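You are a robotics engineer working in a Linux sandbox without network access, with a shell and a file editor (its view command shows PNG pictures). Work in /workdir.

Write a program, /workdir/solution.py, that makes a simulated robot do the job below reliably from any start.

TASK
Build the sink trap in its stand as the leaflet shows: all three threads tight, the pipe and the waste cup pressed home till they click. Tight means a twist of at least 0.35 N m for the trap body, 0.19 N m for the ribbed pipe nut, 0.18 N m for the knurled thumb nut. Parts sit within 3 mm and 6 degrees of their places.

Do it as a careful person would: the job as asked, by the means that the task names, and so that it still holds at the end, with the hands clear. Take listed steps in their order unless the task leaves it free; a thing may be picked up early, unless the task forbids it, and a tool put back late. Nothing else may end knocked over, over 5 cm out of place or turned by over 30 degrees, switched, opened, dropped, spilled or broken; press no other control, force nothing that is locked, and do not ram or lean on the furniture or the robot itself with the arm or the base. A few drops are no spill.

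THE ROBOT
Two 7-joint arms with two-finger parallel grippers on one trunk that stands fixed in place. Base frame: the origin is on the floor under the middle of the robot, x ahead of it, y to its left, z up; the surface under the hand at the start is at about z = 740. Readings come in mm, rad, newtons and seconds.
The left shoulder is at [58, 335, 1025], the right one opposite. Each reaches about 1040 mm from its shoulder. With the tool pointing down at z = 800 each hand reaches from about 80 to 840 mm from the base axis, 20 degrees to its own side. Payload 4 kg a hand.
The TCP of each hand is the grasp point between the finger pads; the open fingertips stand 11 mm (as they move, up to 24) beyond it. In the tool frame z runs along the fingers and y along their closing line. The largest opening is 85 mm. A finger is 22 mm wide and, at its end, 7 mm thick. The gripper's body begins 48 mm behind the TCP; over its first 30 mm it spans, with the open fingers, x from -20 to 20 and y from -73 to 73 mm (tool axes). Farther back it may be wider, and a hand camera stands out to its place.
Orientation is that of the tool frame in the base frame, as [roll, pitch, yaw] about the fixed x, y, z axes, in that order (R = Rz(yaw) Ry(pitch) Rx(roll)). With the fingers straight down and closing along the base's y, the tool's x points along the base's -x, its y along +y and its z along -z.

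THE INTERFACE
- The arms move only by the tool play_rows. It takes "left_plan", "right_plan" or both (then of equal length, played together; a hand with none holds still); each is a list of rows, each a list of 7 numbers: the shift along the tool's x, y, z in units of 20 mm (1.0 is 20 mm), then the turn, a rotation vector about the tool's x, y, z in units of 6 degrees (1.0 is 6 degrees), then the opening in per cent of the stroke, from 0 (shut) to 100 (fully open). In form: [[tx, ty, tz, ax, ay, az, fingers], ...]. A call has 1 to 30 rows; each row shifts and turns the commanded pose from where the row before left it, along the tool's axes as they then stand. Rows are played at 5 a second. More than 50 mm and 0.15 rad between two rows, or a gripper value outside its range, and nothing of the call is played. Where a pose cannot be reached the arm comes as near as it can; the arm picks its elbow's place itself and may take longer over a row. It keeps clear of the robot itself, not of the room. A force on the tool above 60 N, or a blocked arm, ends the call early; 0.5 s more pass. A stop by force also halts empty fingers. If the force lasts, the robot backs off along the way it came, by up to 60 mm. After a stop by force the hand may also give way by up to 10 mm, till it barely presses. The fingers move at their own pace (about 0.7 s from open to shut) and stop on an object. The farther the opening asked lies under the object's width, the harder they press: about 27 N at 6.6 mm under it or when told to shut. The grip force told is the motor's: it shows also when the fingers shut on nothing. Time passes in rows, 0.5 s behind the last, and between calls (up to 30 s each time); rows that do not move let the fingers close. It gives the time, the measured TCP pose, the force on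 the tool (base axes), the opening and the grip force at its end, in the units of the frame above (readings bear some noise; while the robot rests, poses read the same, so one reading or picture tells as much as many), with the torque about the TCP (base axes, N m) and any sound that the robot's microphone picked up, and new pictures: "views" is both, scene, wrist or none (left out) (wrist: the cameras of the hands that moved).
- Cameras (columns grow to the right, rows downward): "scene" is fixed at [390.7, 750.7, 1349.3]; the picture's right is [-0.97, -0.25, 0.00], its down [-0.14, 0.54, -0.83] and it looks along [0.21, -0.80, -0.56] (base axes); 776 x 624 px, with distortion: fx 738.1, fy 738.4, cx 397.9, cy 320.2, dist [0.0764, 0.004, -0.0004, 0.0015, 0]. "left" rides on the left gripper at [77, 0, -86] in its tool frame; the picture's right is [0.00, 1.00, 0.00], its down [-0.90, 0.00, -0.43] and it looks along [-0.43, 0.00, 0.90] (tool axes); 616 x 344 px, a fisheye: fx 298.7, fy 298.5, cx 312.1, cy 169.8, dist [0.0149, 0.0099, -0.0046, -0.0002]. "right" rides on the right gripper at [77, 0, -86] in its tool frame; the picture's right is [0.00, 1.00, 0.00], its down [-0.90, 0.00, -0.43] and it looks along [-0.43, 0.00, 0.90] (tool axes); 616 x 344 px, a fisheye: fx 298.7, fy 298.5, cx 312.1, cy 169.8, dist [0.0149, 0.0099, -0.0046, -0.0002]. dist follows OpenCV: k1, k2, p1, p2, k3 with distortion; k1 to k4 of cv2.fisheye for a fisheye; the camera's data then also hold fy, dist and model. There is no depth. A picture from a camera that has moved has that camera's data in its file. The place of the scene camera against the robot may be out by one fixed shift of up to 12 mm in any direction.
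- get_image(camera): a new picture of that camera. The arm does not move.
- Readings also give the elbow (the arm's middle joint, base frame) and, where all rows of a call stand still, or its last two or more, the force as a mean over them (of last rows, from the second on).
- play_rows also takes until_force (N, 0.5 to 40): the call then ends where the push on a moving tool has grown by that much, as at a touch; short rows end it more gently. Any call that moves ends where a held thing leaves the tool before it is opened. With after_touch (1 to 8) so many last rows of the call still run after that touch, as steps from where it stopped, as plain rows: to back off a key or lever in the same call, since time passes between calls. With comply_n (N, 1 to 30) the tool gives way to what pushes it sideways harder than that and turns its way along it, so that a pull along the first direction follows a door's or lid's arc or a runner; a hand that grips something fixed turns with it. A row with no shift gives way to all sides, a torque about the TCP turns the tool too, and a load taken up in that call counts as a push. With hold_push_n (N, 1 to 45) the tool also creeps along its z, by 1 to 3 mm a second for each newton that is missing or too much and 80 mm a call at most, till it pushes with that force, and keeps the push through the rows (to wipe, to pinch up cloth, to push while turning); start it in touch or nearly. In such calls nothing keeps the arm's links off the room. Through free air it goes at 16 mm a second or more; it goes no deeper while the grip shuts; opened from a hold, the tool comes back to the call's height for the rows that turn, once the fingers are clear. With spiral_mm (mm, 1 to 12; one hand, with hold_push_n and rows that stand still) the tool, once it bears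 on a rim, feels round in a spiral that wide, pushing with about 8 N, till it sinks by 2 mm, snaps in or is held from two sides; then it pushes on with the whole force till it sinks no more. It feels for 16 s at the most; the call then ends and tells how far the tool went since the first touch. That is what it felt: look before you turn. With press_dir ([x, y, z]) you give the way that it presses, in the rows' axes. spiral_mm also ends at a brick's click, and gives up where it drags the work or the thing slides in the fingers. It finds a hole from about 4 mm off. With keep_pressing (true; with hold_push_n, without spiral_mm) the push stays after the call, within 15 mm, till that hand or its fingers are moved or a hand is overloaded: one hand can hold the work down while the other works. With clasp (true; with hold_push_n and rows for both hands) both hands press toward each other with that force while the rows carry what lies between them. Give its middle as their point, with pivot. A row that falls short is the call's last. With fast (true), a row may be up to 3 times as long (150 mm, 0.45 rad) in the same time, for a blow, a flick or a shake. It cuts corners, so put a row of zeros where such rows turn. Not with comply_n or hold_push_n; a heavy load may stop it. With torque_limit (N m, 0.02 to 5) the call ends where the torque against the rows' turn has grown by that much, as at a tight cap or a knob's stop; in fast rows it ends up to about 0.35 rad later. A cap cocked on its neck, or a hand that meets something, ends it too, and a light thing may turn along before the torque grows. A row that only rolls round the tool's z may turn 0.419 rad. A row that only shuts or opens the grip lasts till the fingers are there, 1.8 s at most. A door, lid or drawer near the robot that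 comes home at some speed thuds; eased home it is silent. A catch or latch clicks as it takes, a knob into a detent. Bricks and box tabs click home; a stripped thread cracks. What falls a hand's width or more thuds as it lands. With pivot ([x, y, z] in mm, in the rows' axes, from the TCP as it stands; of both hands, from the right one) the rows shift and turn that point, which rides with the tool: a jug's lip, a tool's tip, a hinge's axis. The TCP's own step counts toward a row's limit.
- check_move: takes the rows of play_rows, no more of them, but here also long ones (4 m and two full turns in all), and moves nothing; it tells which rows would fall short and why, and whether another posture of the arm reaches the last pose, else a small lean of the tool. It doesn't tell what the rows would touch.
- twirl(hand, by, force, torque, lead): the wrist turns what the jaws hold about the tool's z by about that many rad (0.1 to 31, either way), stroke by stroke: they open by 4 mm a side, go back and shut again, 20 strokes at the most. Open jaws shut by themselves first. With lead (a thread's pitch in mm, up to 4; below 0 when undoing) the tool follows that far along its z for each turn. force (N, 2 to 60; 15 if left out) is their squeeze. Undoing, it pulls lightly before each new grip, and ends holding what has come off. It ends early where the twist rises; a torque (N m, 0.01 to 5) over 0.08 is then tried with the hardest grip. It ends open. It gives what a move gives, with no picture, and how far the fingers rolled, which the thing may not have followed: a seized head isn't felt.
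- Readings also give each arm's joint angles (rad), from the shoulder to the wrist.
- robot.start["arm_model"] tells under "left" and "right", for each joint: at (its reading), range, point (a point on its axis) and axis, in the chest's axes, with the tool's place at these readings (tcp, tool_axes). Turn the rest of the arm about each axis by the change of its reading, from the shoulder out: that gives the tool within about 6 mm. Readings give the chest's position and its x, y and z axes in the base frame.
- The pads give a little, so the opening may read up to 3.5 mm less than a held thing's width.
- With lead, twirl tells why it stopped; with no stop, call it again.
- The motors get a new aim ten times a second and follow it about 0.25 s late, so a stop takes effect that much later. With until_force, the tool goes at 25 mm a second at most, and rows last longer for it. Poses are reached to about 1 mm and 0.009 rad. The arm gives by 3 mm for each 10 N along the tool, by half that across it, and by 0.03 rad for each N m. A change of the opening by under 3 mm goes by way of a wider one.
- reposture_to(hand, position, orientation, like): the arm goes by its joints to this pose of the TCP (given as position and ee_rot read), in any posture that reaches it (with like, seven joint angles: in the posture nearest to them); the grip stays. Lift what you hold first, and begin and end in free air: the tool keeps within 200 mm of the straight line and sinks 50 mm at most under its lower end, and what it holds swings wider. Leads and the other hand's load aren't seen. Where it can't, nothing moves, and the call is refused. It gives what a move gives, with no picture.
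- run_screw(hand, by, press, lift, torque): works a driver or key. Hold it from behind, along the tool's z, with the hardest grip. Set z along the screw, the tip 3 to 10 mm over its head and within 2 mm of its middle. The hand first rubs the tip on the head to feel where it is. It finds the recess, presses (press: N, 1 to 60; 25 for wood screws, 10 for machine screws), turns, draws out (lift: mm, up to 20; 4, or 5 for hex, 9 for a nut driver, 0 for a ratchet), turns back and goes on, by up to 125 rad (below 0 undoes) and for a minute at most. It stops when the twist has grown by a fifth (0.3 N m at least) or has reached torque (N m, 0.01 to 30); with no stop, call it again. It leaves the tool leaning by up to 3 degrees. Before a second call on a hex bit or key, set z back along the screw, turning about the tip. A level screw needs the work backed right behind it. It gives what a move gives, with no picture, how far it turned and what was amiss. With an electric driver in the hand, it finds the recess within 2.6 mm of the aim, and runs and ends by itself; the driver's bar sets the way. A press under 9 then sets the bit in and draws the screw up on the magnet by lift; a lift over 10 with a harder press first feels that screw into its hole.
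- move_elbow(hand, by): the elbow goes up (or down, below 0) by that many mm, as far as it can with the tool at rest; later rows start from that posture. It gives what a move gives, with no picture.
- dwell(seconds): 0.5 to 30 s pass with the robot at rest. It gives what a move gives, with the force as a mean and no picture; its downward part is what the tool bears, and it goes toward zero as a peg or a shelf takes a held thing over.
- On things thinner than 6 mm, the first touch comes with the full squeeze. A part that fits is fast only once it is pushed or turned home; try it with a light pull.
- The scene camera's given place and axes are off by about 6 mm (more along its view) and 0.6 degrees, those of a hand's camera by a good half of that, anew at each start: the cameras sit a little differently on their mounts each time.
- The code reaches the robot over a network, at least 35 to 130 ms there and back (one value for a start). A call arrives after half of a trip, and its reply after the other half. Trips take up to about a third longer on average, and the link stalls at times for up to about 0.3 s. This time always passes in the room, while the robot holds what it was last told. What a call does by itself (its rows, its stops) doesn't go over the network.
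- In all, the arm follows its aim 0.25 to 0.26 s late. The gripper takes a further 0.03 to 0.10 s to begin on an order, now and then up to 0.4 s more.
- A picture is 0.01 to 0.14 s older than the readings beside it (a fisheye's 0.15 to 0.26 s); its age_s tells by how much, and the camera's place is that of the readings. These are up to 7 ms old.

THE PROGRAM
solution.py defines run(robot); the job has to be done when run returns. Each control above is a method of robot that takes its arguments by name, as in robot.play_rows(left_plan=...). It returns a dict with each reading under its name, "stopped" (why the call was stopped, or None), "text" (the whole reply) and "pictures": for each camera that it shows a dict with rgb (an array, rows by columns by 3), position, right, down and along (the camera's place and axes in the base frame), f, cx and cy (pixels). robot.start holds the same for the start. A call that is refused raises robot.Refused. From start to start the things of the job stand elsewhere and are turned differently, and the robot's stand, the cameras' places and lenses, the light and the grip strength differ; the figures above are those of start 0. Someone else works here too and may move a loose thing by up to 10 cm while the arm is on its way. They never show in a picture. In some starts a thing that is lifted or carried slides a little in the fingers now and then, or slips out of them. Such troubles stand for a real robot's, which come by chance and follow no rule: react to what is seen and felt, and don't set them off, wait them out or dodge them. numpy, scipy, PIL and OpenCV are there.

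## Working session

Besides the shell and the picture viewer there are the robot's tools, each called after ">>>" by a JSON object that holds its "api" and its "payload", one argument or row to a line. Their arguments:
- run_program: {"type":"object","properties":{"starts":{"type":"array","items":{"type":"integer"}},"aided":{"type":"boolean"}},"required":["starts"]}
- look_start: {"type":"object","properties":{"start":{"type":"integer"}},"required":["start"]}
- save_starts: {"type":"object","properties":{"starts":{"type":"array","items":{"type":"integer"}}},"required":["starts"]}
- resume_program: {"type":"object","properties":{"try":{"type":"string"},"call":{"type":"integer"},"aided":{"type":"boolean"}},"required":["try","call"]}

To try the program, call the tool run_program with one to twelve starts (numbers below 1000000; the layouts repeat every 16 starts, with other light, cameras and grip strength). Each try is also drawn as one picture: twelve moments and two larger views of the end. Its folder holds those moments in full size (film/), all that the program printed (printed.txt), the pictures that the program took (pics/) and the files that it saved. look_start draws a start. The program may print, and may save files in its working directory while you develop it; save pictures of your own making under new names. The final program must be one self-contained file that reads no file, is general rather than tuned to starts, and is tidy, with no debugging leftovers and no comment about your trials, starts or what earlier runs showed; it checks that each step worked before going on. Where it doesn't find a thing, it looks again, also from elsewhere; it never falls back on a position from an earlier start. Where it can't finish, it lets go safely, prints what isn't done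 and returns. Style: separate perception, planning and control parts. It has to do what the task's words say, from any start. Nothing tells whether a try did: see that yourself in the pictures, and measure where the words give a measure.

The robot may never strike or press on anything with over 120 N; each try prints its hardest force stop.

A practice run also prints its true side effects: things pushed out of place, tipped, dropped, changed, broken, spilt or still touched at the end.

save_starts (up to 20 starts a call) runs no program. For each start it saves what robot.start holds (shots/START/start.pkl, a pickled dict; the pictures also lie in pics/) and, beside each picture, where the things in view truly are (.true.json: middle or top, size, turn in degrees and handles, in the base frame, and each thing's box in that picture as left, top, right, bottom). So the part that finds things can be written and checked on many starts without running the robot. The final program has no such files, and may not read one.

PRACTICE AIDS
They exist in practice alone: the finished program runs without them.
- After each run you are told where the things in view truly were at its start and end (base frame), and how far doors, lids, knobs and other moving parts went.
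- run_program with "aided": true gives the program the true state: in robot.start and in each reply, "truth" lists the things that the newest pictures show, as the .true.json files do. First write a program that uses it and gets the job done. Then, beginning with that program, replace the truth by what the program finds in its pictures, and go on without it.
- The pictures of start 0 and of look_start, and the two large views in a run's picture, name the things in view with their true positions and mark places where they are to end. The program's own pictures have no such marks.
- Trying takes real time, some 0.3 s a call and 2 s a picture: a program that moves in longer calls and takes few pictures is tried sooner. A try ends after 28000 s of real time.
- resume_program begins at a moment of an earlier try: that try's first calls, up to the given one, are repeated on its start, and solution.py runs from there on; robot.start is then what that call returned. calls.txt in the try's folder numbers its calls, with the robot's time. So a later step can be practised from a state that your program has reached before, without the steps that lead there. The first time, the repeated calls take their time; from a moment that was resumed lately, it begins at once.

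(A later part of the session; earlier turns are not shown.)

View /workdir/w/x6a.png

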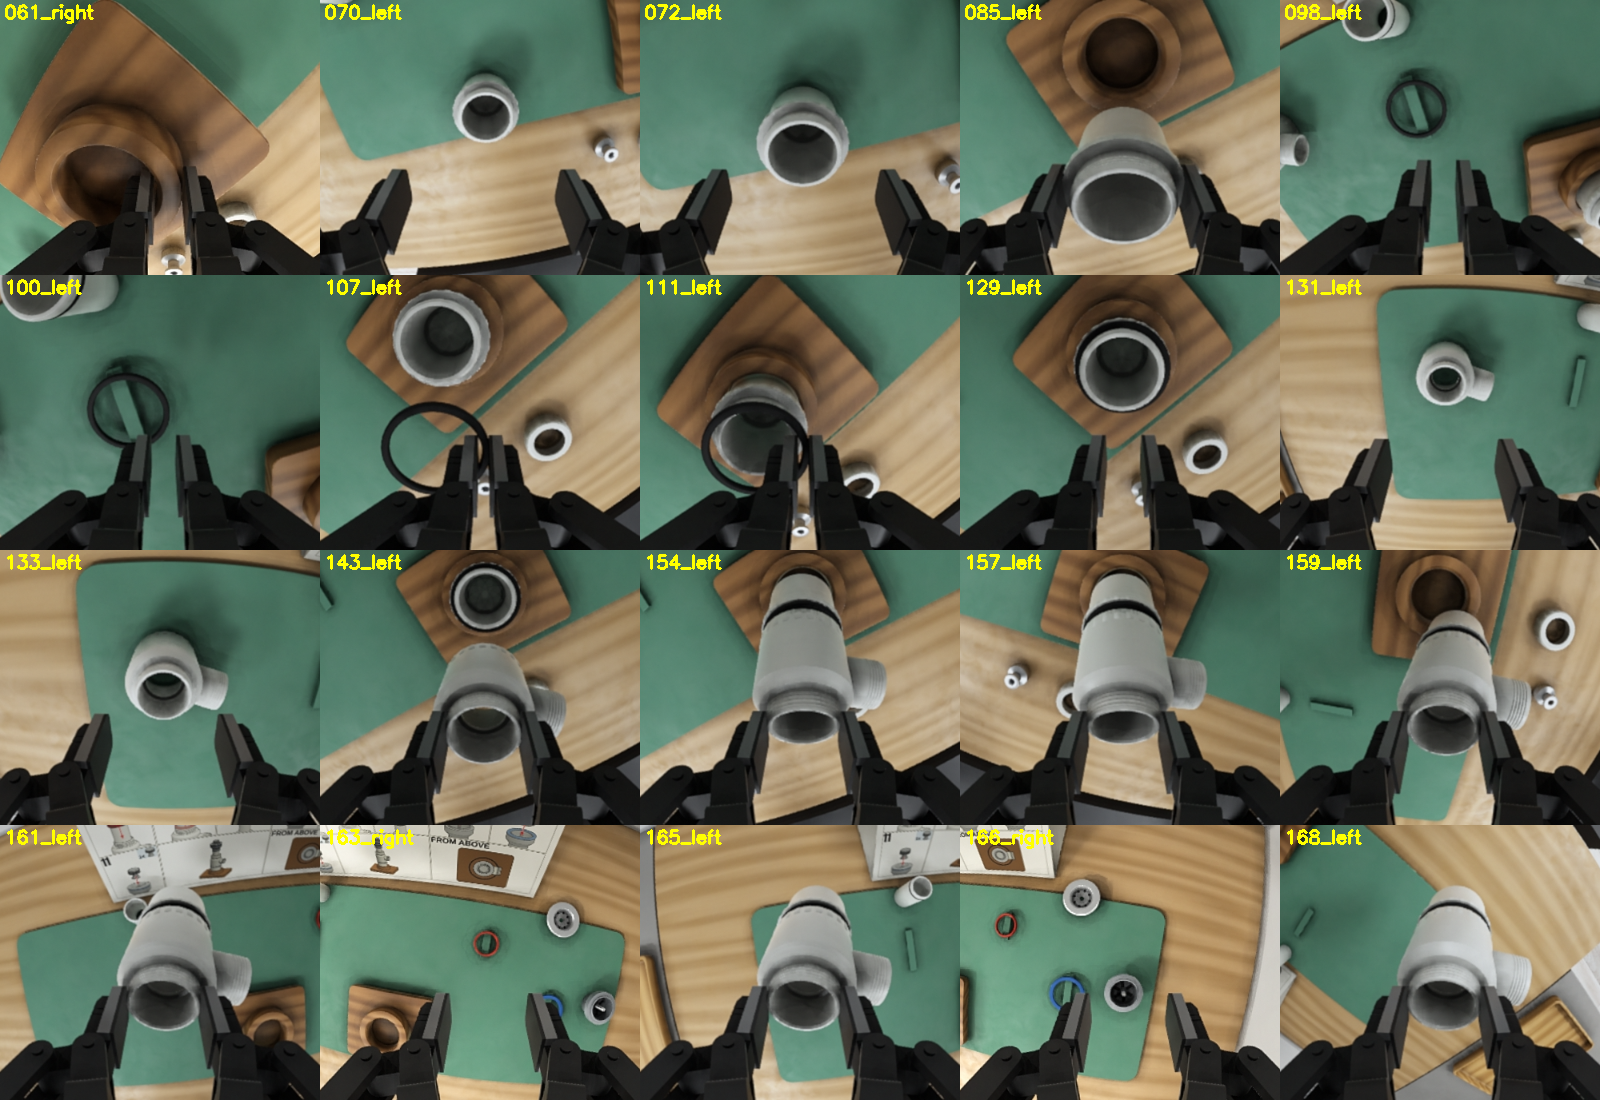

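View /workdir/w/x6b.png

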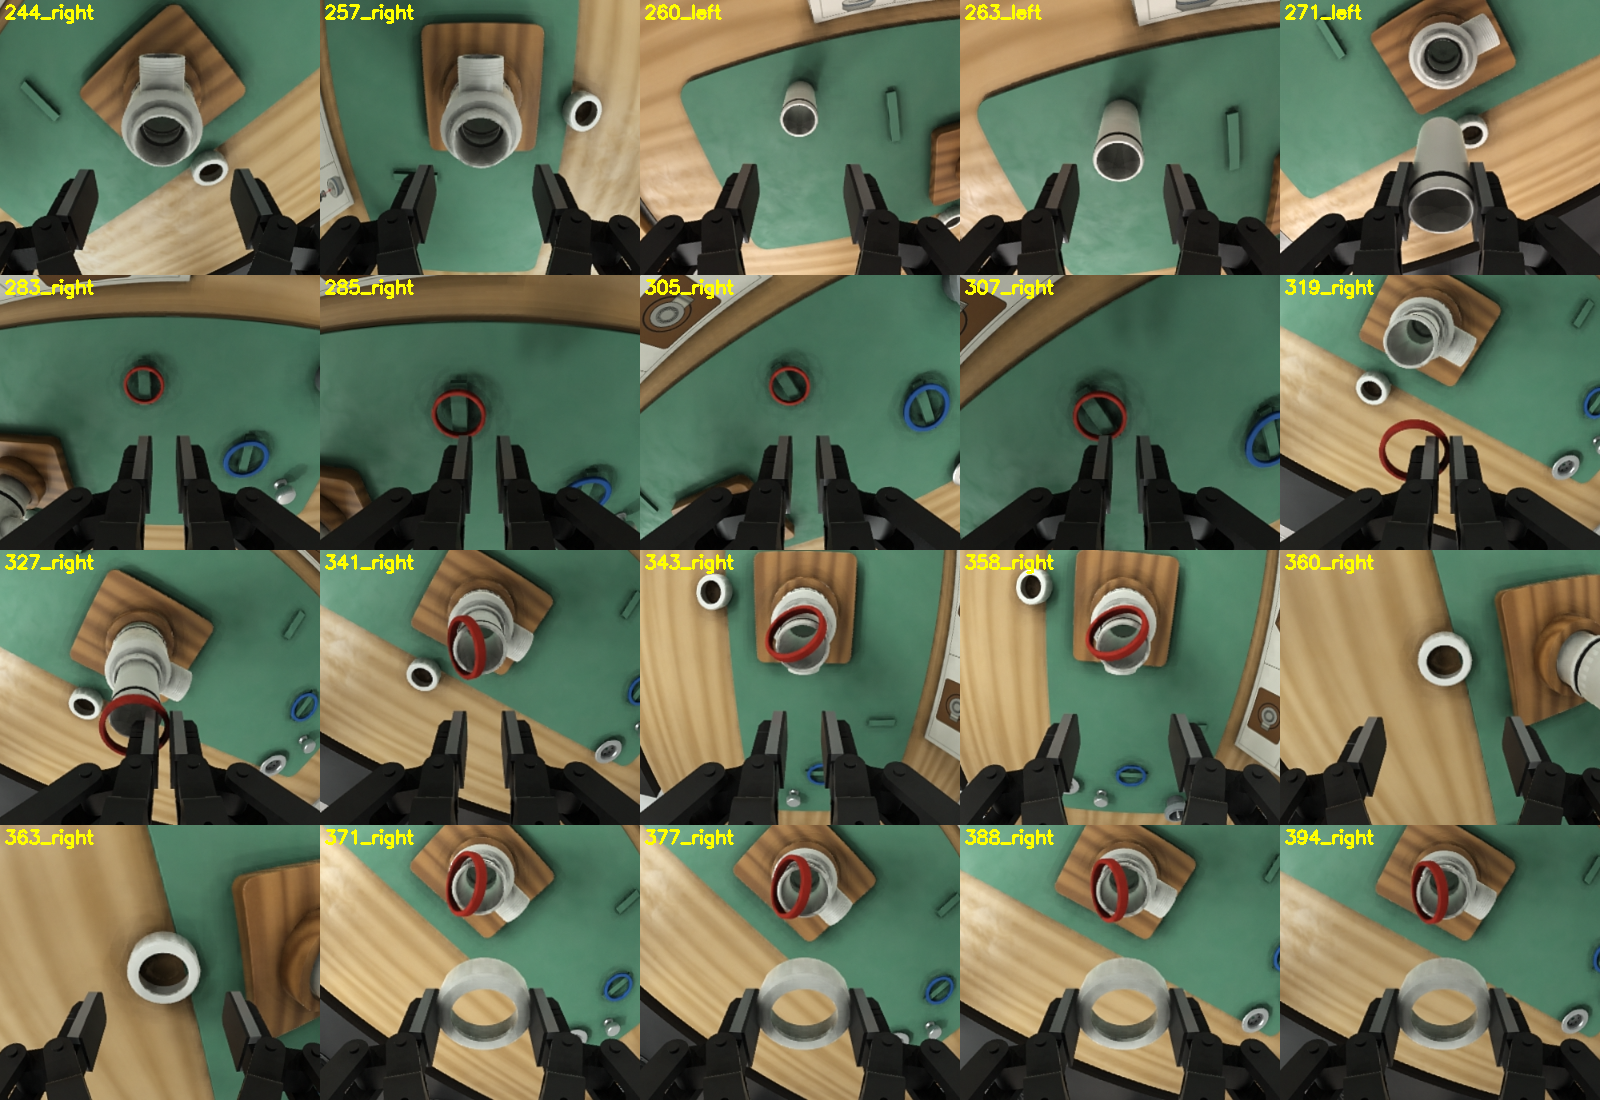

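View /workdir/runs/070_start174/film.png

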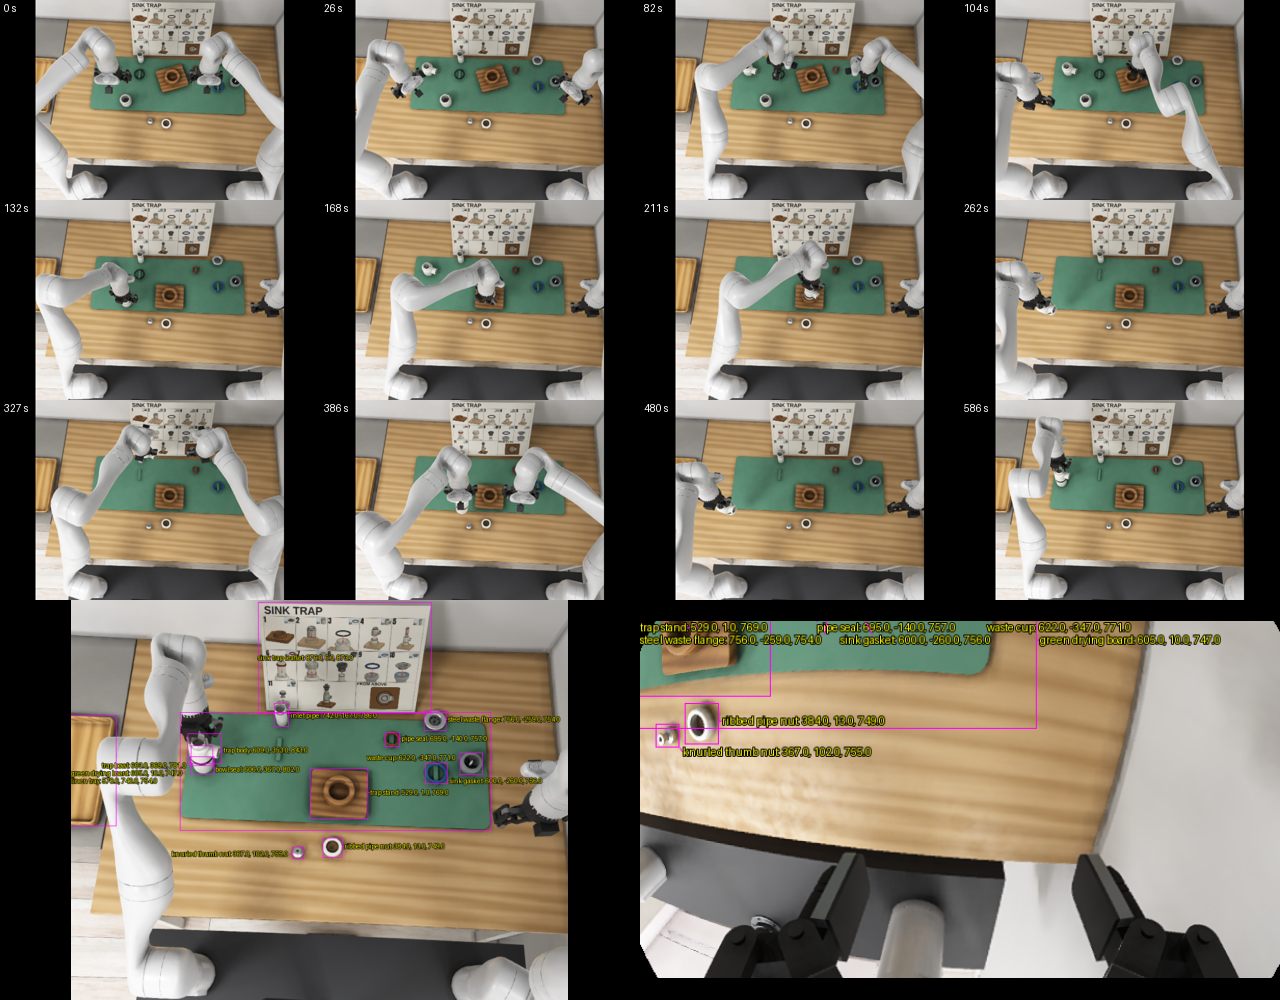

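```bash
cd /workdir; ls src dev; grep -n "SEATED_WITHIN" -r src; grep -n "def catching_places" -A32 src/*.py; grep -n "def set_down" -A40 src/*.py
```

```text
dev:
base.py
build.sh
cam.py
col.py
data.py
e1.py
e10.py
e11.py
e12.py
e13.py
e14.py
e15.py
e16.py
e17.py
e18.py
e19.py
e2.py
e20.py
e21.py
e22.py
e23.py
e24.py
e25.py
e26.py
e27.py
e28.py
e3.py
e4.py
e5.py
e6.py
e7.py
e8.py
e9.py
ed.py
fake.py
handgeo.py
hooks.py
mont.py
pr.sh
rec.py
restore.py
room.py
shape.py
tr.sh
x_bed.py
x_drop.py
x_ik.py
x_release.py
x_rings.py
x_topple.py

src:
a_head.py
c_geom.py
d_parts.py
e_view.py
f_find.py
g_plan.py
h_control.py
i_job.py
src/g_plan.py:60:SEATED_WITHIN = {BOWL: 6, BODY: 2.2, PIPE_NUT: 9, FLANGE: 7, THUMB_NUT: 3.4}
src/i_job.py:290:        if rig.heard("snap") if part in SNAPS else gap < SEATED_WITHIN[part]:
src/f_find.py:318:def catching_places(seal, seat, rim):
src/f_find.py-319-    """The ways in which a seal can stick round its tube: nearly level at any height, or cocked over the rim."""
src/f_find.py-320-    low = seal.middle(seat)[2]
src/f_find.py-321-    for tilt in range(8, 49, 6):
src/f_find.py-322-        rise = seal.radius * np.sin(np.radians(tilt))
src/f_find.py-323-        lowest = low + rise - 2 if tilt < 10 else max(low + rise - 2, rim - 7)
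src/f_find.py-324-        for way, height in itertools.product(np.arange(0, 360, 15), np.arange(lowest, rim + 3, 2.5)):
src/f_find.py-325-            R, off = turn(heading(way + 90) * tilt), heading(way) * max(1.5, tilt / 8.5)
src/f_find.py-326-            yield Place(np.array([*seat.p[:2], height]) + off - R[:, 2] * seal.height / 2, R)
src/f_find.py-327-
src/f_find.py-328-
src/f_find.py-329-def find_seal(view, seal, seat, rim, others):
src/f_find.py-330-    """Where a seal lies that was let go over a tube: on its seat, caught on the rim or stuck between; else None."""
src/f_find.py-331-    def fit_from(guess):
src/f_find.py-332-        return fit_edges([view], seal, guess, (1.5, 1.5, 1.5, 3, 3, 0.1), others)
src/f_find.py-333-
src/f_find.py-334-    def is_there(fit):
src/f_find.py-335-        return fit.edges > 0.5 and shows_ring(view, seal, fit.place, others) > 0
src/f_find.py-336-
src/f_find.py-337-    guesses = list(catching_places(seal, seat, rim))
src/f_find.py-338-    coloured = cv2.GaussianBlur(np.maximum(view.likeness(seal.colour), 0), (0, 0), 2.5)
src/f_find.py-339-    cover = view.sample(coloured, view.project([ring_points(seal, guess) for guess in guesses])).mean(1)
src/f_find.py-340-    fits = [fit for fit in map(fit_from, [seat, *(guesses[k] for k in np.argsort(-cover)[:7])]) if is_there(fit)]
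src/f_find.py-341-    trace("  seal", seal.name, *["%.2f t%.0f z%.0f |" % (fit.edges, fit.place.tilt, fit.place.p[2] - seat.p[2]) for fit in fits[:1] + sorted(fits[1:], key=lambda f: -f.edges)[:2]])  #dev
src/f_find.py-342-    return better(fits[0], fits, by=0.04).place if fits else None
src/f_find.py-343-
src/f_find.py-344-
src/f_find.py-345-def find_in_hand(view, part, hold):
src/f_find.py-346-    """Where a held part really is in the tool's frame, or None if it is not seen there."""
src/f_find.py-347-    def fit_from(guess):
src/f_find.py-348-        spread = (1.0, 0.8, 1.0, 3, 3, 0.1) if part.is_seal else (0.45, 0.4, 1.5, 0.7, 3, 0.1 if part.round else 3)
src/f_find.py-349-        return fit_edges([view], part, carried_by(view.tool, guess), spread, axes=view.tool.R,
src/f_find.py-350-                         pivot=from_frame(view.tool, pads))
src/i_job.py:187:def set_down(rig, arm):
src/i_job.py-188-    """Sets the held part down on the table, feeling for it."""
src/i_job.py-189-    world, part = rig.world, arm.part
src/i_job.py-190-    for height in (35, 8):
src/i_job.py-191-        grasp = replace(arm.grasp, hold=arm.hold)
src/i_job.py-192-        plans = (plan_setting_down(world, grasp, rig.can_reach, drop) for drop in (0, 6, 14))
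src/i_job.py-193-        pose = next(filter(None, plans), None) or plan_lowering(world, arm)
src/i_job.py-194-        trace("set down", part.name, pose)  #dev
src/i_job.py-195-        if pose is None:
src/i_job.py-196-            raise Trouble(f"there is no place for the {part.name}")
src/i_job.py-197-        rig.travel({arm: pose.moved(UP * height)}, still=2)
src/i_job.py-198-        if height > 10:
src/i_job.py-199-            arm.hold = find_in_hand(rig.look(arm), part, arm.hold) or arm.hold
src/i_job.py-200-    rig.feel(arm, pose.moved(-UP * 16), force=3, step=1.5)
src/i_job.py-201-    trace("  touched", arm.pose.p - pose.p)  #dev
src/i_job.py-202-    world.places[part] = world.room.settled(part, carried_by(arm.pose, arm.hold))
src/i_job.py-203-    let_go(rig, arm, max(grasp.grip.openings[0], GRIPS[part].openings[0]))
src/i_job.py-204-    report("set down", part)  #dev
src/i_job.py-205-
src/i_job.py-206-
src/i_job.py-207-def empty_hands(rig):
src/i_job.py-208-    for arm in rig.world.arms:
src/i_job.py-209-        if arm.part:
src/i_job.py-210-            set_down(rig, arm)
src/i_job.py-211-
src/i_job.py-212-
src/i_job.py-213-def shift_part(rig, part):
src/i_job.py-214-    """Sets the part down better. Where no hand can get at it, a neighbour is taken away for the next try."""
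src/i_job.py-215-    world = rig.world
src/i_job.py-216-    go_home(rig, *world.arms)
src/i_job.py-217-    if not pick_up(rig, part, plan_moving_grasp):
src/i_job.py-218-        look_around(rig, world.nearer_arm(part), part)
src/i_job.py-219-        if part in world.places and not plan_moving_grasp(world, part, rig.can_reach):
src/i_job.py-220-            any(pick_up(rig, other, plan_moving_grasp) for other in hemming_in(world, part))
src/i_job.py-221-            empty_hands(rig)
src/i_job.py-222-        raise Trouble(f"the {part.name} cannot be gripped where it lies")
src/i_job.py-223-    empty_hands(rig)
src/i_job.py-224-
src/i_job.py-225-
src/i_job.py-226-def fetch(rig, part):
src/i_job.py-227-    """Gets the part into a hand so that it can be built in, turning it up or bringing it nearer first if need be."""
```

```bash
cd /workdir; grep -n "def find_seal" -A45 src/*.py; grep -n "def bed_seal" -A60 src/*.py
```

```text
src/f_find.py:329:def find_seal(view, seal, seat, rim, others):
src/f_find.py-330-    """Where a seal lies that was let go over a tube: on its seat, caught on the rim or stuck between; else None."""
src/f_find.py-331-    def fit_from(guess):
src/f_find.py-332-        return fit_edges([view], seal, guess, (1.5, 1.5, 1.5, 3, 3, 0.1), others)
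src/f_find.py-333-
src/f_find.py-334-    def is_there(fit):
src/f_find.py-335-        return fit.edges > 0.5 and shows_ring(view, seal, fit.place, others) > 0
src/f_find.py-336-
src/f_find.py-337-    guesses = list(catching_places(seal, seat, rim))
src/f_find.py-338-    coloured = cv2.GaussianBlur(np.maximum(view.likeness(seal.colour), 0), (0, 0), 2.5)
src/f_find.py-339-    cover = view.sample(coloured, view.project([ring_points(seal, guess) for guess in guesses])).mean(1)
src/f_find.py-340-    fits = [fit for fit in map(fit_from, [seat, *(guesses[k] for k in np.argsort(-cover)[:7])]) if is_there(fit)]
src/f_find.py-341-    trace("  seal", seal.name, *["%.2f t%.0f z%.0f |" % (fit.edges, fit.place.tilt, fit.place.p[2] - seat.p[2]) for fit in fits[:1] + sorted(fits[1:], key=lambda f: -f.edges)[:2]])  #dev
src/f_find.py-342-    return better(fits[0], fits, by=0.04).place if fits else None
src/f_find.py-343-
src/f_find.py-344-
src/f_find.py-345-def find_in_hand(view, part, hold):
src/f_find.py-346-    """Where a held part really is in the tool's frame, or None if it is not seen there."""
src/f_find.py-347-    def fit_from(guess):
src/f_find.py-348-        spread = (1.0, 0.8, 1.0, 3, 3, 0.1) if part.is_seal else (0.45, 0.4, 1.5, 0.7, 3, 0.1 if part.round else 3)
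src/f_find.py-349-        return fit_edges([view], part, carried_by(view.tool, guess), spread, axes=view.tool.R,
src/f_find.py-350-                         pivot=from_frame(view.tool, pads))
src/f_find.py-351-
src/f_find.py-352-    pads = UP * (finger_reach(view.opening) - (2 if part.is_seal else 8))
src/f_find.py-353-    fit = fit_from(hold)
src/f_find.py-354-    first = fit.edges  #dev
src/f_find.py-355-    if part.is_seal:
src/f_find.py-356-        fit = better(fit, [fit_from(hold.turned(turn([sag, tip, 0]), pads))
src/f_find.py-357-                           for sag in signed(0, 5) for tip in signed(0, 6)], by=0)
src/f_find.py-358-    if fit.edges < 0.62:
src/f_find.py-359-        fit = better(fit, [fit_from(guess) for guess in slid(hold, pads)], by=0.1)
src/f_find.py-360-    trace("  in hand", part.name, relative_to(view.tool, fit.place).p - hold.p, np.degrees(Rotation.from_matrix(relative_to(view.tool, fit.place).R @ hold.R.T).as_rotvec()), "edges %.2f -> %.2f" % (first, fit.edges))  #dev
src/f_find.py-361-    return relative_to(view.tool, fit.place) if fit.edges > 0.36 else None
src/f_find.py-362-
src/f_find.py-363-
src/f_find.py-364-def slid(hold, pads):
src/f_find.py-365-    """Ways in which a part may have tipped about the pads, or moved along or across them."""
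src/f_find.py-366-    return [*(hold.turned(turn([0, tip, 0]), pads).moved(UP * drop)
src/f_find.py-367-              for drop in (0, -5, 5) for tip in signed(0, 8, 18, 30)),
src/f_find.py-368-            *(hold.moved([x, 0, 0]) for x in (-6, -3, 3, 6))]
src/f_find.py-369-
src/i_job.py:367:def bed_seal(rig, arm, seal):
src/i_job.py-368-    """Works the seal down till it is seen lying on its seat. One that stays on the rim has to be laid anew."""
src/i_job.py-369-    world = rig.world
src/i_job.py-370-    for tries, aslant in enumerate((0, 0, 0, 45, -45, 90, 0)):
src/i_job.py-371-        place = look_at_seal(rig, arm, seal)
src/i_job.py-372-        off = seal.middle(place) - seal.middle(world.seat(seal))
src/i_job.py-373-        if np.linalg.norm(off[:2]) < (3 if seal is PIPE_SEAL else 2.2) and off[2] < 2 and place.tilt < 3.5:
src/i_job.py-374-            return
src/i_job.py-375-        if place.tilt > 24 and (seal is not PIPE_SEAL or tries > 2):
src/i_job.py-376-            world.take_off(seal, place)
src/i_job.py-377-            raise Trouble(f"the {seal.name} hangs on the rim")
src/i_job.py-378-        line = bearing(off + place.axis * seal.radius) + aslant
src/i_job.py-379-        if seal is not PIPE_SEAL:
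src/i_job.py-380-            centre_seal(rig, arm, seal, line)
src/i_job.py-381-        if seal is PIPE_SEAL or tries:
src/i_job.py-382-            tamp(rig, arm, seal, line, SEALS[seal].tamping, cocked=place if seal is PIPE_SEAL else None)
src/i_job.py-383-    raise Trouble(f"the {seal.name} does not lie flat")
src/i_job.py-384-
src/i_job.py-385-
src/i_job.py-386-def check_thumb_nut(rig, arm):
src/i_job.py-387-    """Looks whether the thumb nut has stayed on its stud. If not, it is a loose part again."""
src/i_job.py-388-    world, pose, views = rig.world, inspecting_pose(rig.world, arm), []
src/i_job.py-389-    for yaw, enough in ((0, 0.6), (60, 0.58), (-60, 0.52)):
src/i_job.py-390-        views += rig.look_from({arm: arm.drawn_in(pose.turned(yaw, world.places[FLANGE].p))})
src/i_job.py-391-        standing, toppled = find_thumb_nut(views, world.places[THUMB_NUT], world.places[FLANGE])
src/i_job.py-392-        trace("  thumb nut", "e %.2f" % standing.edges, toppled.place, "e %.2f" % toppled.edges, truly(THUMB_NUT))  #dev
src/i_job.py-393-        if standing.edges > max(enough, toppled.edges):
src/i_job.py-394-            return
src/i_job.py-395-    world.take_off(THUMB_NUT, toppled.place if toppled.edges > 0.48 else None)
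src/i_job.py-396-    raise Trouble("the thumb nut has fallen off its stud")
src/i_job.py-397-
src/i_job.py-398-
src/i_job.py-399-def seek_seal(rig, seal):
src/i_job.py-400-    """Looks for a lost seal over the table. One that is not there may hang on the trap, so it is looked for there."""
src/i_job.py-401-    locate(rig, [seal])
src/i_job.py-402-    if seal not in rig.world.places:
src/i_job.py-403-        rig.world.add(seal, rig.world.seat(seal))
src/i_job.py-404-
src/i_job.py-405-
src/i_job.py-406-def put_on(rig, part):
src/i_job.py-407-    world = rig.world
src/i_job.py-408-    if STAND not in world.built:
src/i_job.py-409-        set_up_stand(rig)
src/i_job.py-410-    arm = next((arm for arm in world.arms if arm.part is part), None)
src/i_job.py-411-    if part.is_seal and not arm and part not in world.places:
src/i_job.py-412-        seek_seal(rig, part)
src/i_job.py-413-    if part not in world.built:
src/i_job.py-414-        arm = arm or fetch(rig, part)
src/i_job.py-415-        (lay_seal if part.is_seal else insert)(rig, arm)
src/i_job.py-416-    if part.is_seal:
src/i_job.py-417-        bed_seal(rig, arm or world.right, part)
src/i_job.py-418-    if part is THUMB_NUT:
src/i_job.py-419-        check_thumb_nut(rig, arm or world.right)
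src/i_job.py-420-    if rig.heard("pop") and PIPE in world.built:
src/i_job.py-421-        press_tower(rig, arm)
src/i_job.py-422-    report("put on", part, GOES_ON[part])  #dev
src/i_job.py-423-
src/i_job.py-424-
src/i_job.py-425-# ---------------------------------------------------------------- the job: threads
src/i_job.py-426-
src/i_job.py-427-def hold_tower(rig, part):
```

```bash
cd /workdir; sed -n 250,366p src/i_job.py; sed -n '/^def build/,$p' src/i_job.py; d=$(ls -d */070* 2>/dev/null; ls -d tries/* runs/* 2>/dev/null | tail -3); echo $d; cat w/x3.py | head -12
```

```text
        shift_part(rig, STAND)
    stand = world.places[STAND]
    world.places[STAND] = world.room.rest(STAND, turn(UP * stand.yaw), stand.p)
    world.built.append(STAND)


# ---------------------------------------------------------------- the job: putting a part on the trap

def line_up(rig, arm, offset=(0, 0, 0)):
    """Brings the held part just over the trap, on its axis. Returns the pose in which it would be seated."""
    world, part = rig.world, arm.part
    for looked in (False, True):
        pose = plan_building(world, arm, part, arm.hold)
        if pose is None:
            set_down(rig, arm)
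            raise Trouble(f"the {part.name} cannot be built in as it is held")
        rise = world.top() - world.seat(part).p[2]
        if not looked:
            look_at_tower(rig, arm, pose.moved(UP * (rise + 25) + heading(pose.yaw) * 55), GOES_ON[part])
    pose = pose.moved(turn(UP * pose.yaw) @ offset)
    rig.move(arm, pose.moved(UP * (rise + 25)), pose.moved(UP * (rise + 7)))
    rig.align(arm, pose.moved(UP * (rise + 7)))
    report("lined up", part, GOES_ON[part])  #dev
    return pose


def insert(rig, arm):
    """Lowers the held part till it rests on its seat or thread; one that snaps is pressed till it clicks."""
    world, part = rig.world, arm.part
    rest = THREADS[part].travel if part in THREADS else 0
    for offset in [(0, 0, 0), (0, 0, 0), (1.6, 0, 0), (-1.6, 0, 0), (0, 1.4, 0), (0, -1.4, 0)]:
        seated = line_up(rig, arm, offset)
        over = arm.pose
        rig.heard("snap")
        rig.feel(arm, seated.moved(UP * (rest - 6)), force=4, step=2)
        trace("  first touch", arm.pose.p - seated.p, rig.read(arm, "force"), rig.sounds)  #dev
        if part in SNAPS and arm.pose.p[2] - seated.p[2] < 9:
            rig.feel(arm, arm.pose.moved(-UP * 12), force=9, step=1)
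        gap = arm.pose.p[2] - seated.p[2] - rest
        trace("  inserted", part.name, "gap %.1f" % gap, rig.read(arm, "force"), rig.sounds)  #dev
        if rig.heard("snap") if part in SNAPS else gap < SEATED_WITHIN[part]:
            upright = turn(UP * carried_by(arm.pose, arm.hold).yaw)
            world.add(part, Place(world.seat(part).at(rest), upright))
            leave_tower(rig, arm)
            if part is PIPE_NUT and gap > 2.5:
                tamp(rig, arm, part, arm.pose.yaw + 90, opening=36)
            return
        rig.move(arm, over.moved(UP * 10))
    set_down(rig, arm)
    raise Trouble(f"the {part.name} does not go in")


def lay_seal(rig, arm):
    """Hooks the pinched seal over its tube, with the inner fingertip at the rim, and lets it drop."""
    world, seal = rig.world, arm.part
    line_up(rig, arm)
    look_at_tower(rig, arm, arm.pose, GOES_ON[seal], within=0.8)
    way = [laying_pose(world, arm, seal, dip, slack) for dip, slack in SEALS[seal].hooking]
    for pose in [way[0].moved(UP * 8), *way]:
        rig.align(arm, pose, within=0.4)
        trace("  low", arm.pose.p - pose.p, rig.read(arm, "force"), arm.hold, truly(seal), truly(GOES_ON[seal]))  #dev
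    world.add(seal, world.seat(seal))
    rig.fingers(arm, arm.opening + SEALS[seal].loosened)
    rig.wait(0.5)
    let_go(rig, arm, GRIPS[seal].width + 12, back=30)
    report("released", seal, GOES_ON[seal])  #dev


def tamp(rig, arm, part, line, opening, cocked=None):
    """Slides the fingertips down beside the tube that the part is round, and so pushes the part down.

    A seal that lies `cocked`, low on the side of that line, is first stroked outwards and down on its high side.
    """
    world, reach = rig.world, finger_reach(opening)
    place, arm.asked = world.places[part], opening
    top = max(world.top(), part.highest(cocked or place))
    over = closing_along(arm, [*place.p[:2], top + 8 + reach], line)
    rig.travel({arm: over.backed(20)})
    if cocked:
        rig.align(arm, over.moved(heading(line) * 7 - UP * 6))
        rig.feel(arm, over.moved(heading(line) * 2).at_height(world.rim(part) + 0.3 + reach), force=9, step=1)
        trace("  stroked", arm.pose.p[2] - reach - world.rim(part), rig.read(arm, "force"), arm.opening)  #dev
        over = over.moved(heading(line) * 0.6).at_height(arm.pose.p[2] + 0.3)
    rig.align(arm, over, within=0.35)
    rig.feel(arm, over.at_height(part.highest(place) - 3 + reach), force=7, step=2)
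    trace("  tamp", part.name, arm.pose.p[2] - reach - part.highest(place), rig.read(arm, "force"), arm.opening)  #dev
    rig.move(arm, arm.pose.backed(2))
    leave_tower(rig, arm)
    report("tamped", part, GOES_ON[part])  #dev


def centre_seal(rig, arm, seal, line):
    """Closes the fingers to the seal's width round the trap's axis, which eases the seal off the rim."""
    world, widths = rig.world, 2 * seal.radius + np.array([16, 12, 8, 4, -0.5])
    tips = world.rim(seal) - SEALS[seal].centred_at - 4
    low = closing_along(arm, [*world.places[seal].p[:2], tips + finger_reach(widths[0])], line)
    rise, arm.asked = world.top() + 12 - tips, widths[0]
    rig.travel({arm: low.backed(rise + 15)})
    reach_in(rig, arm, low, rise)
    rig.close_in_stages(arm, widths, rise=4)
    trace("  closed", arm.opening, rig.read(arm, "force"), rig.read(arm, "finger_force"))  #dev
    let_go(rig, arm, widths[0], back=rise + 15)
    report("centred", seal, GOES_ON[seal])  #dev


def look_at_seal(rig, arm, seal):
    """Where the seal lies on the trap. One that is not there is taken off the list of what is built."""
    world, pose = rig.world, inspecting_pose(rig.world, arm)
    for yaw in (0, 60, -60):
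        view, = rig.look_from({arm: arm.drawn_in(pose.turned(yaw, world.places[seal].p))})
        place = find_seal(view, seal, world.seat(seal), world.rim(seal), world.others(seal))
        if place:
            return place
    world.take_off(seal)
    raise Trouble(f"the {seal.name} is not on the trap")


runs/070_start160 runs/070_start161 runs/070_start163 runs/070_start164 runs/070_start166 runs/070_start167 runs/070_start168 runs/070_start169 runs/070_start170 runs/070_start172 runs/070_start173 runs/070_start174 runs/070_start172 runs/070_start173 runs/070_start174
import sys,glob,cv2,numpy as np,re
runs=sorted(glob.glob('/workdir/runs/%s_start*'%sys.argv[1]))
tiles=[]
for r in runs:
    ps=sorted(glob.glob(r+'/pics/*_right.png'),key=lambda p:int(re.search(r'(\d+)_right',p).group(1)))
    a=cv2.imread(ps[-3])[:,158:458]; b=cv2.imread(ps[-1])[:,218:398]
    im=np.ascontiguousarray(np.hstack([a,b])); cv2.putText(im,r.split('start')[1],(4,18),0,.6,(0,255,255),2); tiles.append(im)
while len(tiles)%3: tiles.append(tiles[0]*0)
cv2.imwrite('/workdir/w/x3.png',np.vstack([np.hstack(tiles[i:i+3]) for i in range(0,len(tiles),3)]))
```

```bash
cd /workdir; sed -n '426,$p' src/i_job.py; grep -n -B2 -A22 "def look_at_tower" src/i_job.py; grep -n "THREADS *=" -A6 src/*.py; sed -n 1,400p runs/070_start174/calls.txt | cut -c1-260 | sed -n '95,135p' | head -5; grep -n -i "until_force" runs/070_start174/calls.txt | cut -c1-300 | head -12; ls runs/070_start174
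```

```text
def hold_tower(rig, part):
    """The left hand takes hold of the bowl or the cup from the side, so that it cannot turn."""
    world, arm = rig.world, rig.world.left
    pose = holding_pose(Place(np.array([*world.places[part].p[:2], world.places[STAND].p[2]]), world.site.R), part)
    go_home(rig, *world.arms)
    rig.fingers(arm, 85)
    rig.reposture(arm, arm.level)
    rig.travel({arm: pose.backed(80).at_height(max(pose.p[2] + 10, 900))})
    rig.travel({arm: pose.backed(80)})
    trace("  holder", rig.read(arm, "joint angles"), rig.read(arm, "elbow"))  #dev
    rig.move(arm, pose.backed(50))
    reach_in(rig, arm, pose, 50)
    rig.fingers(arm, 0)
    trace("  holding", arm.opening, rig.read(arm, "force"))  #dev
    if abs(arm.opening - GRIPS[part].width) > 3.5:
        raise Trouble(f"the {part.name} is not held well")


def release_tower(rig):
    arm = rig.world.left
    let_go(rig, arm, 85, back=80)
    rig.travel({arm: arm.pose.at_height(max(arm.pose.p[2], 900))})
    go_home(rig, arm)


def grip_built(rig, arm, part, grip, yaw):
    """Grips a part of the trap from above."""
    world = rig.world
    pose = Pose(world.places[part].at(grip.height - grip.depth + finger_reach(grip.width)), yaw)
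    rise = world.top() + 12 + finger_reach(grip.width) - pose.p[2]
    arm.asked = grip.width + 16
    rig.travel({arm: pose.backed(rise)})
    reach_in(rig, arm, pose, rise)
    shut_on(rig, arm, grip)


def grip_barrel(rig, arm):
    """Grips the body's barrel to both sides of its outlet."""
    world = rig.world
    look_at_tower(rig, arm, inspecting_pose(world, arm), BODY)
    first = arm.above(world.places[BODY].p, FIRST_TWIST).yaw
    grip_built(rig, arm, BODY, BARREL, first - (first - world.places[BODY].yaw) % 180)


def leave_tower(rig, arm):
    """Lets go of the trap and rises clear of it."""
    let_go(rig, arm, arm.opening + 16, back=rig.world.top() + 45 - arm.pose.p[2])


def shut_on(rig, arm, grip):
    rig.fingers(arm, 0)
    trace("  shut", arm.opening, rig.read(arm, "finger_force"), rig.read(arm, "force"), rig.read(arm, "moment"), rig.sounds)  #dev
    if abs(arm.opening - grip.width) > 3.5:
        raise Trouble("the part to be turned is not between the fingers")


def wind_back(rig, arm, part):
    """Opens, turns back to the start of a stroke and grips again."""
    start = arm.above([*rig.world.places[part].p[:2], arm.pose.p[2]], FIRST_TWIST)
    rig.fingers(arm, GRIPS[part].width + 13)
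    rig.roll(arm, arm.pose.yaw - start.yaw, pace=22)
    rig.align(arm, start, within=0.6)
    shut_on(rig, arm, GRIPS[part])


def stroke(rig, arm, part, angle, pace, limit):
    """One clockwise stroke with a light push. Returns whether the twist reached the limit."""
    world, thread = rig.world, THREADS[part]
    angle = min(angle, rig.turning_room(arm))
    height = arm.pose.p[2]  #dev
    turned, stiff = rig.roll(arm, angle, pace, hold_push_n=3, torque_limit=limit)
    place = world.places[part].turned(turn(-UP * turned), world.places[part].p)
    world.places[part] = place.moved(UP * max(-thread.pitch * turned / 360, world.seat(part).p[2] - place.p[2]))
    trace("  stroke %.0f/%.0f" % (turned, angle), stiff, "dz %.1f" % (arm.pose.p[2] - height), rig.read(arm, "force"), rig.read(arm, "moment"), arm.opening, rig.sounds, truly(part))  #dev
    return stiff


def run_down(rig, arm, part):
    """Spins the part down its thread, to just short of where it stiffens."""
    world, thread, stiff, stalls = rig.world, THREADS[part], False, 0
    grip_built(rig, arm, part, GRIPS[part], arm.above(world.places[part].p, FIRST_TWIST).yaw)
    while world.turning_left(part) > thread.ramp + 35 and stalls < 2:
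        if stiff or rig.turning_room(arm) < 30:
            wind_back(rig, arm, part)
        stiff = stroke(rig, arm, part, world.turning_left(part) - thread.ramp - 25, 12, 0.7 * thread.tight)
        stalls += stiff


def twist_home(rig, arm, part):
    """Turns the part slowly, each time with a fresh grip, till the twist reaches its limit. Returns whether it did."""
    for _ in range(8):
        if part is BODY:
            leave_tower(rig, arm)
            grip_barrel(rig, arm)
        else:
            wind_back(rig, arm, part)
        if stroke(rig, arm, part, 90, 3, THREADS[part].limit):
            return True
    return False


def tighten(rig, part):
    """The left hand holds the trap while the right one screws the part down till it is tight."""
    world, arm = rig.world, rig.world.right
    hold_tower(rig, CUP if part is THUMB_NUT else BOWL)
    look_at_tower(rig, arm, inspecting_pose(world, arm), PIPE if part is PIPE_NUT else part)
    run_down(rig, arm, part)
    tight = twist_home(rig, arm, part)
    leave_tower(rig, arm)
    release_tower(rig)
    trace("  turning left %.0f" % world.turning_left(part))  #dev
    if not tight:
        raise Trouble(f"the {part.name} does not come tight")
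    if world.turning_left(part) > 270:
        raise Trouble(f"the {part.name} binds before it is down")
    world.places[part] = replace(world.places[part], p=world.seat(part).p)
    if rig.heard("pop") and PIPE in world.built:
        press_tower(rig, arm)


def aim_outlet(rig):
    """Turns the trap in its stand till the outlet lies along it, as the leaflet shows."""
    world, arm = rig.world, rig.world.right
    for _ in range(4):
        pose = outlet_pose(world, arm)
        view = look_at_tower(rig, arm, pose, BODY)
        stand = find_upright(view, STAND, world.places[STAND], world.others(STAND)) or world.places[STAND]
        world.places[STAND] = replace(world.places[STAND], R=stand.R)
        error = wrap(world.places[BODY].yaw - stand.yaw, 180)
        trace("outlet off by %.1f" % error, truly(BODY), truly(STAND))  #dev
        if abs(error) < 2.5:
            return
        top = world.built[-1]
        grip_built(rig, arm, top, GRIPS[top], arm.above(stand.p, 180 - error / 2).yaw)
        turned, _ = rig.roll(arm, error, pace=6)
        leave_tower(rig, arm)
        world.places[BODY] = world.places[BODY].turned(turn(-UP * turned), world.places[BODY].p)
    raise Trouble("the outlet does not stay along the stand")


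def press_tower(rig, arm=None):
    """Presses on top of the trap, which takes the snaps home and tells its height."""
    world, arm = rig.world, arm or rig.world.right
    part = [part for part in world.built if part in PRESSING_OPENINGS][-1]
    for _ in range(3):
        rig.heard("pop")
        look_at_tower(rig, arm, inspecting_pose(world, arm), part)
        arm.asked = PRESSING_OPENINGS[part]
        top = replace(arm.pose, p=np.array([*world.places[part].p[:2], world.top() + finger_reach(arm.asked)]))
        rig.travel({arm: top.backed(14)})
        rig.align(arm, top.backed(14))
        rig.feel(arm, top.backed(-14), force=9, step=1)
        gap = arm.pose.p[2] - top.p[2]
        trace("pressed %.1f" % gap, rig.read(arm, "force"), rig.sounds)  #dev
        rig.move(arm, top.backed(30))
        arm.asked = 85.0
        if gap < 3 and not rig.heard("pop"):
            return
    raise Trouble("the snaps do not stay home")


# ---------------------------------------------------------------- the job

def steps():
    """The leaflet's steps: what each is to achieve, the function that does it, and its arguments."""
    yield "find the parts", take_stock, ()
    yield "set up the stand", set_up_stand, ()
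    for part in PARTS[1:]:
        yield f"put on the {part.name}", put_on, (part,)
        if part in THREADS:
            yield f"tighten the {part.name}", tighten, (part,)
        if part in (BODY, THUMB_NUT):
            yield "turn the outlet along the stand", aim_outlet, ()
    yield "press the snaps home", press_tower, ()


def recover(rig):
    """Frees hands that grip the trap and takes the empty ones clear, so that a step can be tried again."""
    world = rig.world
    rig.wait(2)
    for arm in (world.right, world.left):
        if arm.part is None:
            with suppress(Trouble, rig.robot.Refused):
                let_go(rig, arm, arm.opening + 16, back=70 if effort(arm.pose, arm.home) > 15 else 0)
                go_home(rig, arm)


def attempt(rig, aim, step, arguments):
    """Tries a step a few times. Returns whether it worked."""
    for _ in range(7):
        try:
            trace("==", aim)  #dev
            step(rig, *arguments)
            return True
        except (Trouble, rig.robot.Refused) as trouble:
            print(f"While trying to {aim}: {trouble}.")
            recover(rig)
    return False


def stand_clear(rig):
    empty_hands(rig)
    go_home(rig, *rig.world.arms)


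def run(robot):
    rig, todo = Rig(robot, World()), list(steps())
    while todo and attempt(rig, *todo[0]):
        todo.pop(0)
    attempt(rig, "take the hands clear", stand_clear, ())
    print("Not done: " + "; ".join(aim for aim, _, _ in todo) if todo else "The trap is built.")
69-
70-
71:def look_at_tower(rig, arm, pose, part, within=3):
72-    """Finds that built part exactly, seen from the pose; a held part is found in the hand as well."""
73-    world = rig.world
74-    for yaw in (0, 50, -50):
75-        turned = pose.turned(yaw, world.places[part].p)
76-        if yaw and not arm.reaches(turned):
77-            continue
78-        view, = rig.look_from({arm: arm.drawn_in(turned)})
79-        others = world.others(part)
80-        if arm.part:
81-            arm.hold = find_in_hand(view, arm.part, arm.hold) or arm.hold
82-            others.append((arm.part, carried_by(arm.pose, arm.hold)))
83-        place = find_upright(view, part, world.places[part], others, within)
84-        if place:
85-            world.shift_tower(part, place)
86-            report("tower", part)  #dev
87-            return view
88-    find_tower(rig)
89-    raise Trouble(f"the {part.name} is not where it was built")
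90-
91-
92-def find_tower(rig):
93-    """Looks for the stand over the whole table. An empty one that has been moved has to be set up anew."""
src/g_plan.py:55:THREADS = {BODY: Thread(3, 2.0, 16, 0.35, 0.6), PIPE_NUT: Thread(3, 2.4, 33, 0.19, 0.42),
src/g_plan.py-56-           THUMB_NUT: Thread(6, 1.0, 39, 0.18, 0.28)}
src/g_plan.py-57-SEALS = {BOWL_SEAL: Seal(12, ((8, 0),), 6, 12, 50), PIPE_SEAL: Seal(54.5, ((13, 3), (6, 0.2)), 3.2, 3, 33.5),
src/g_plan.py-58-         GASKET: Seal(3, ((5, 0),), 6, 5, 47)}
src/g_plan.py-59-FIRST_TWIST, LAST_TWIST = 45, 320
src/g_plan.py-60-SEATED_WITHIN = {BOWL: 6, BODY: 2.2, PIPE_NUT: 9, FLANGE: 7, THUMB_NUT: 3.4}
src/g_plan.py-61-SNAPS = (PIPE, CUP)
95 175.0 s play_rows
96 176.0 s play_rows
97 177.0 s play_rows
98 178.0 s play_rows
99 178.9 s play_rows
calls.txt
film
film.png
pics
printed.txt
solution.py
```

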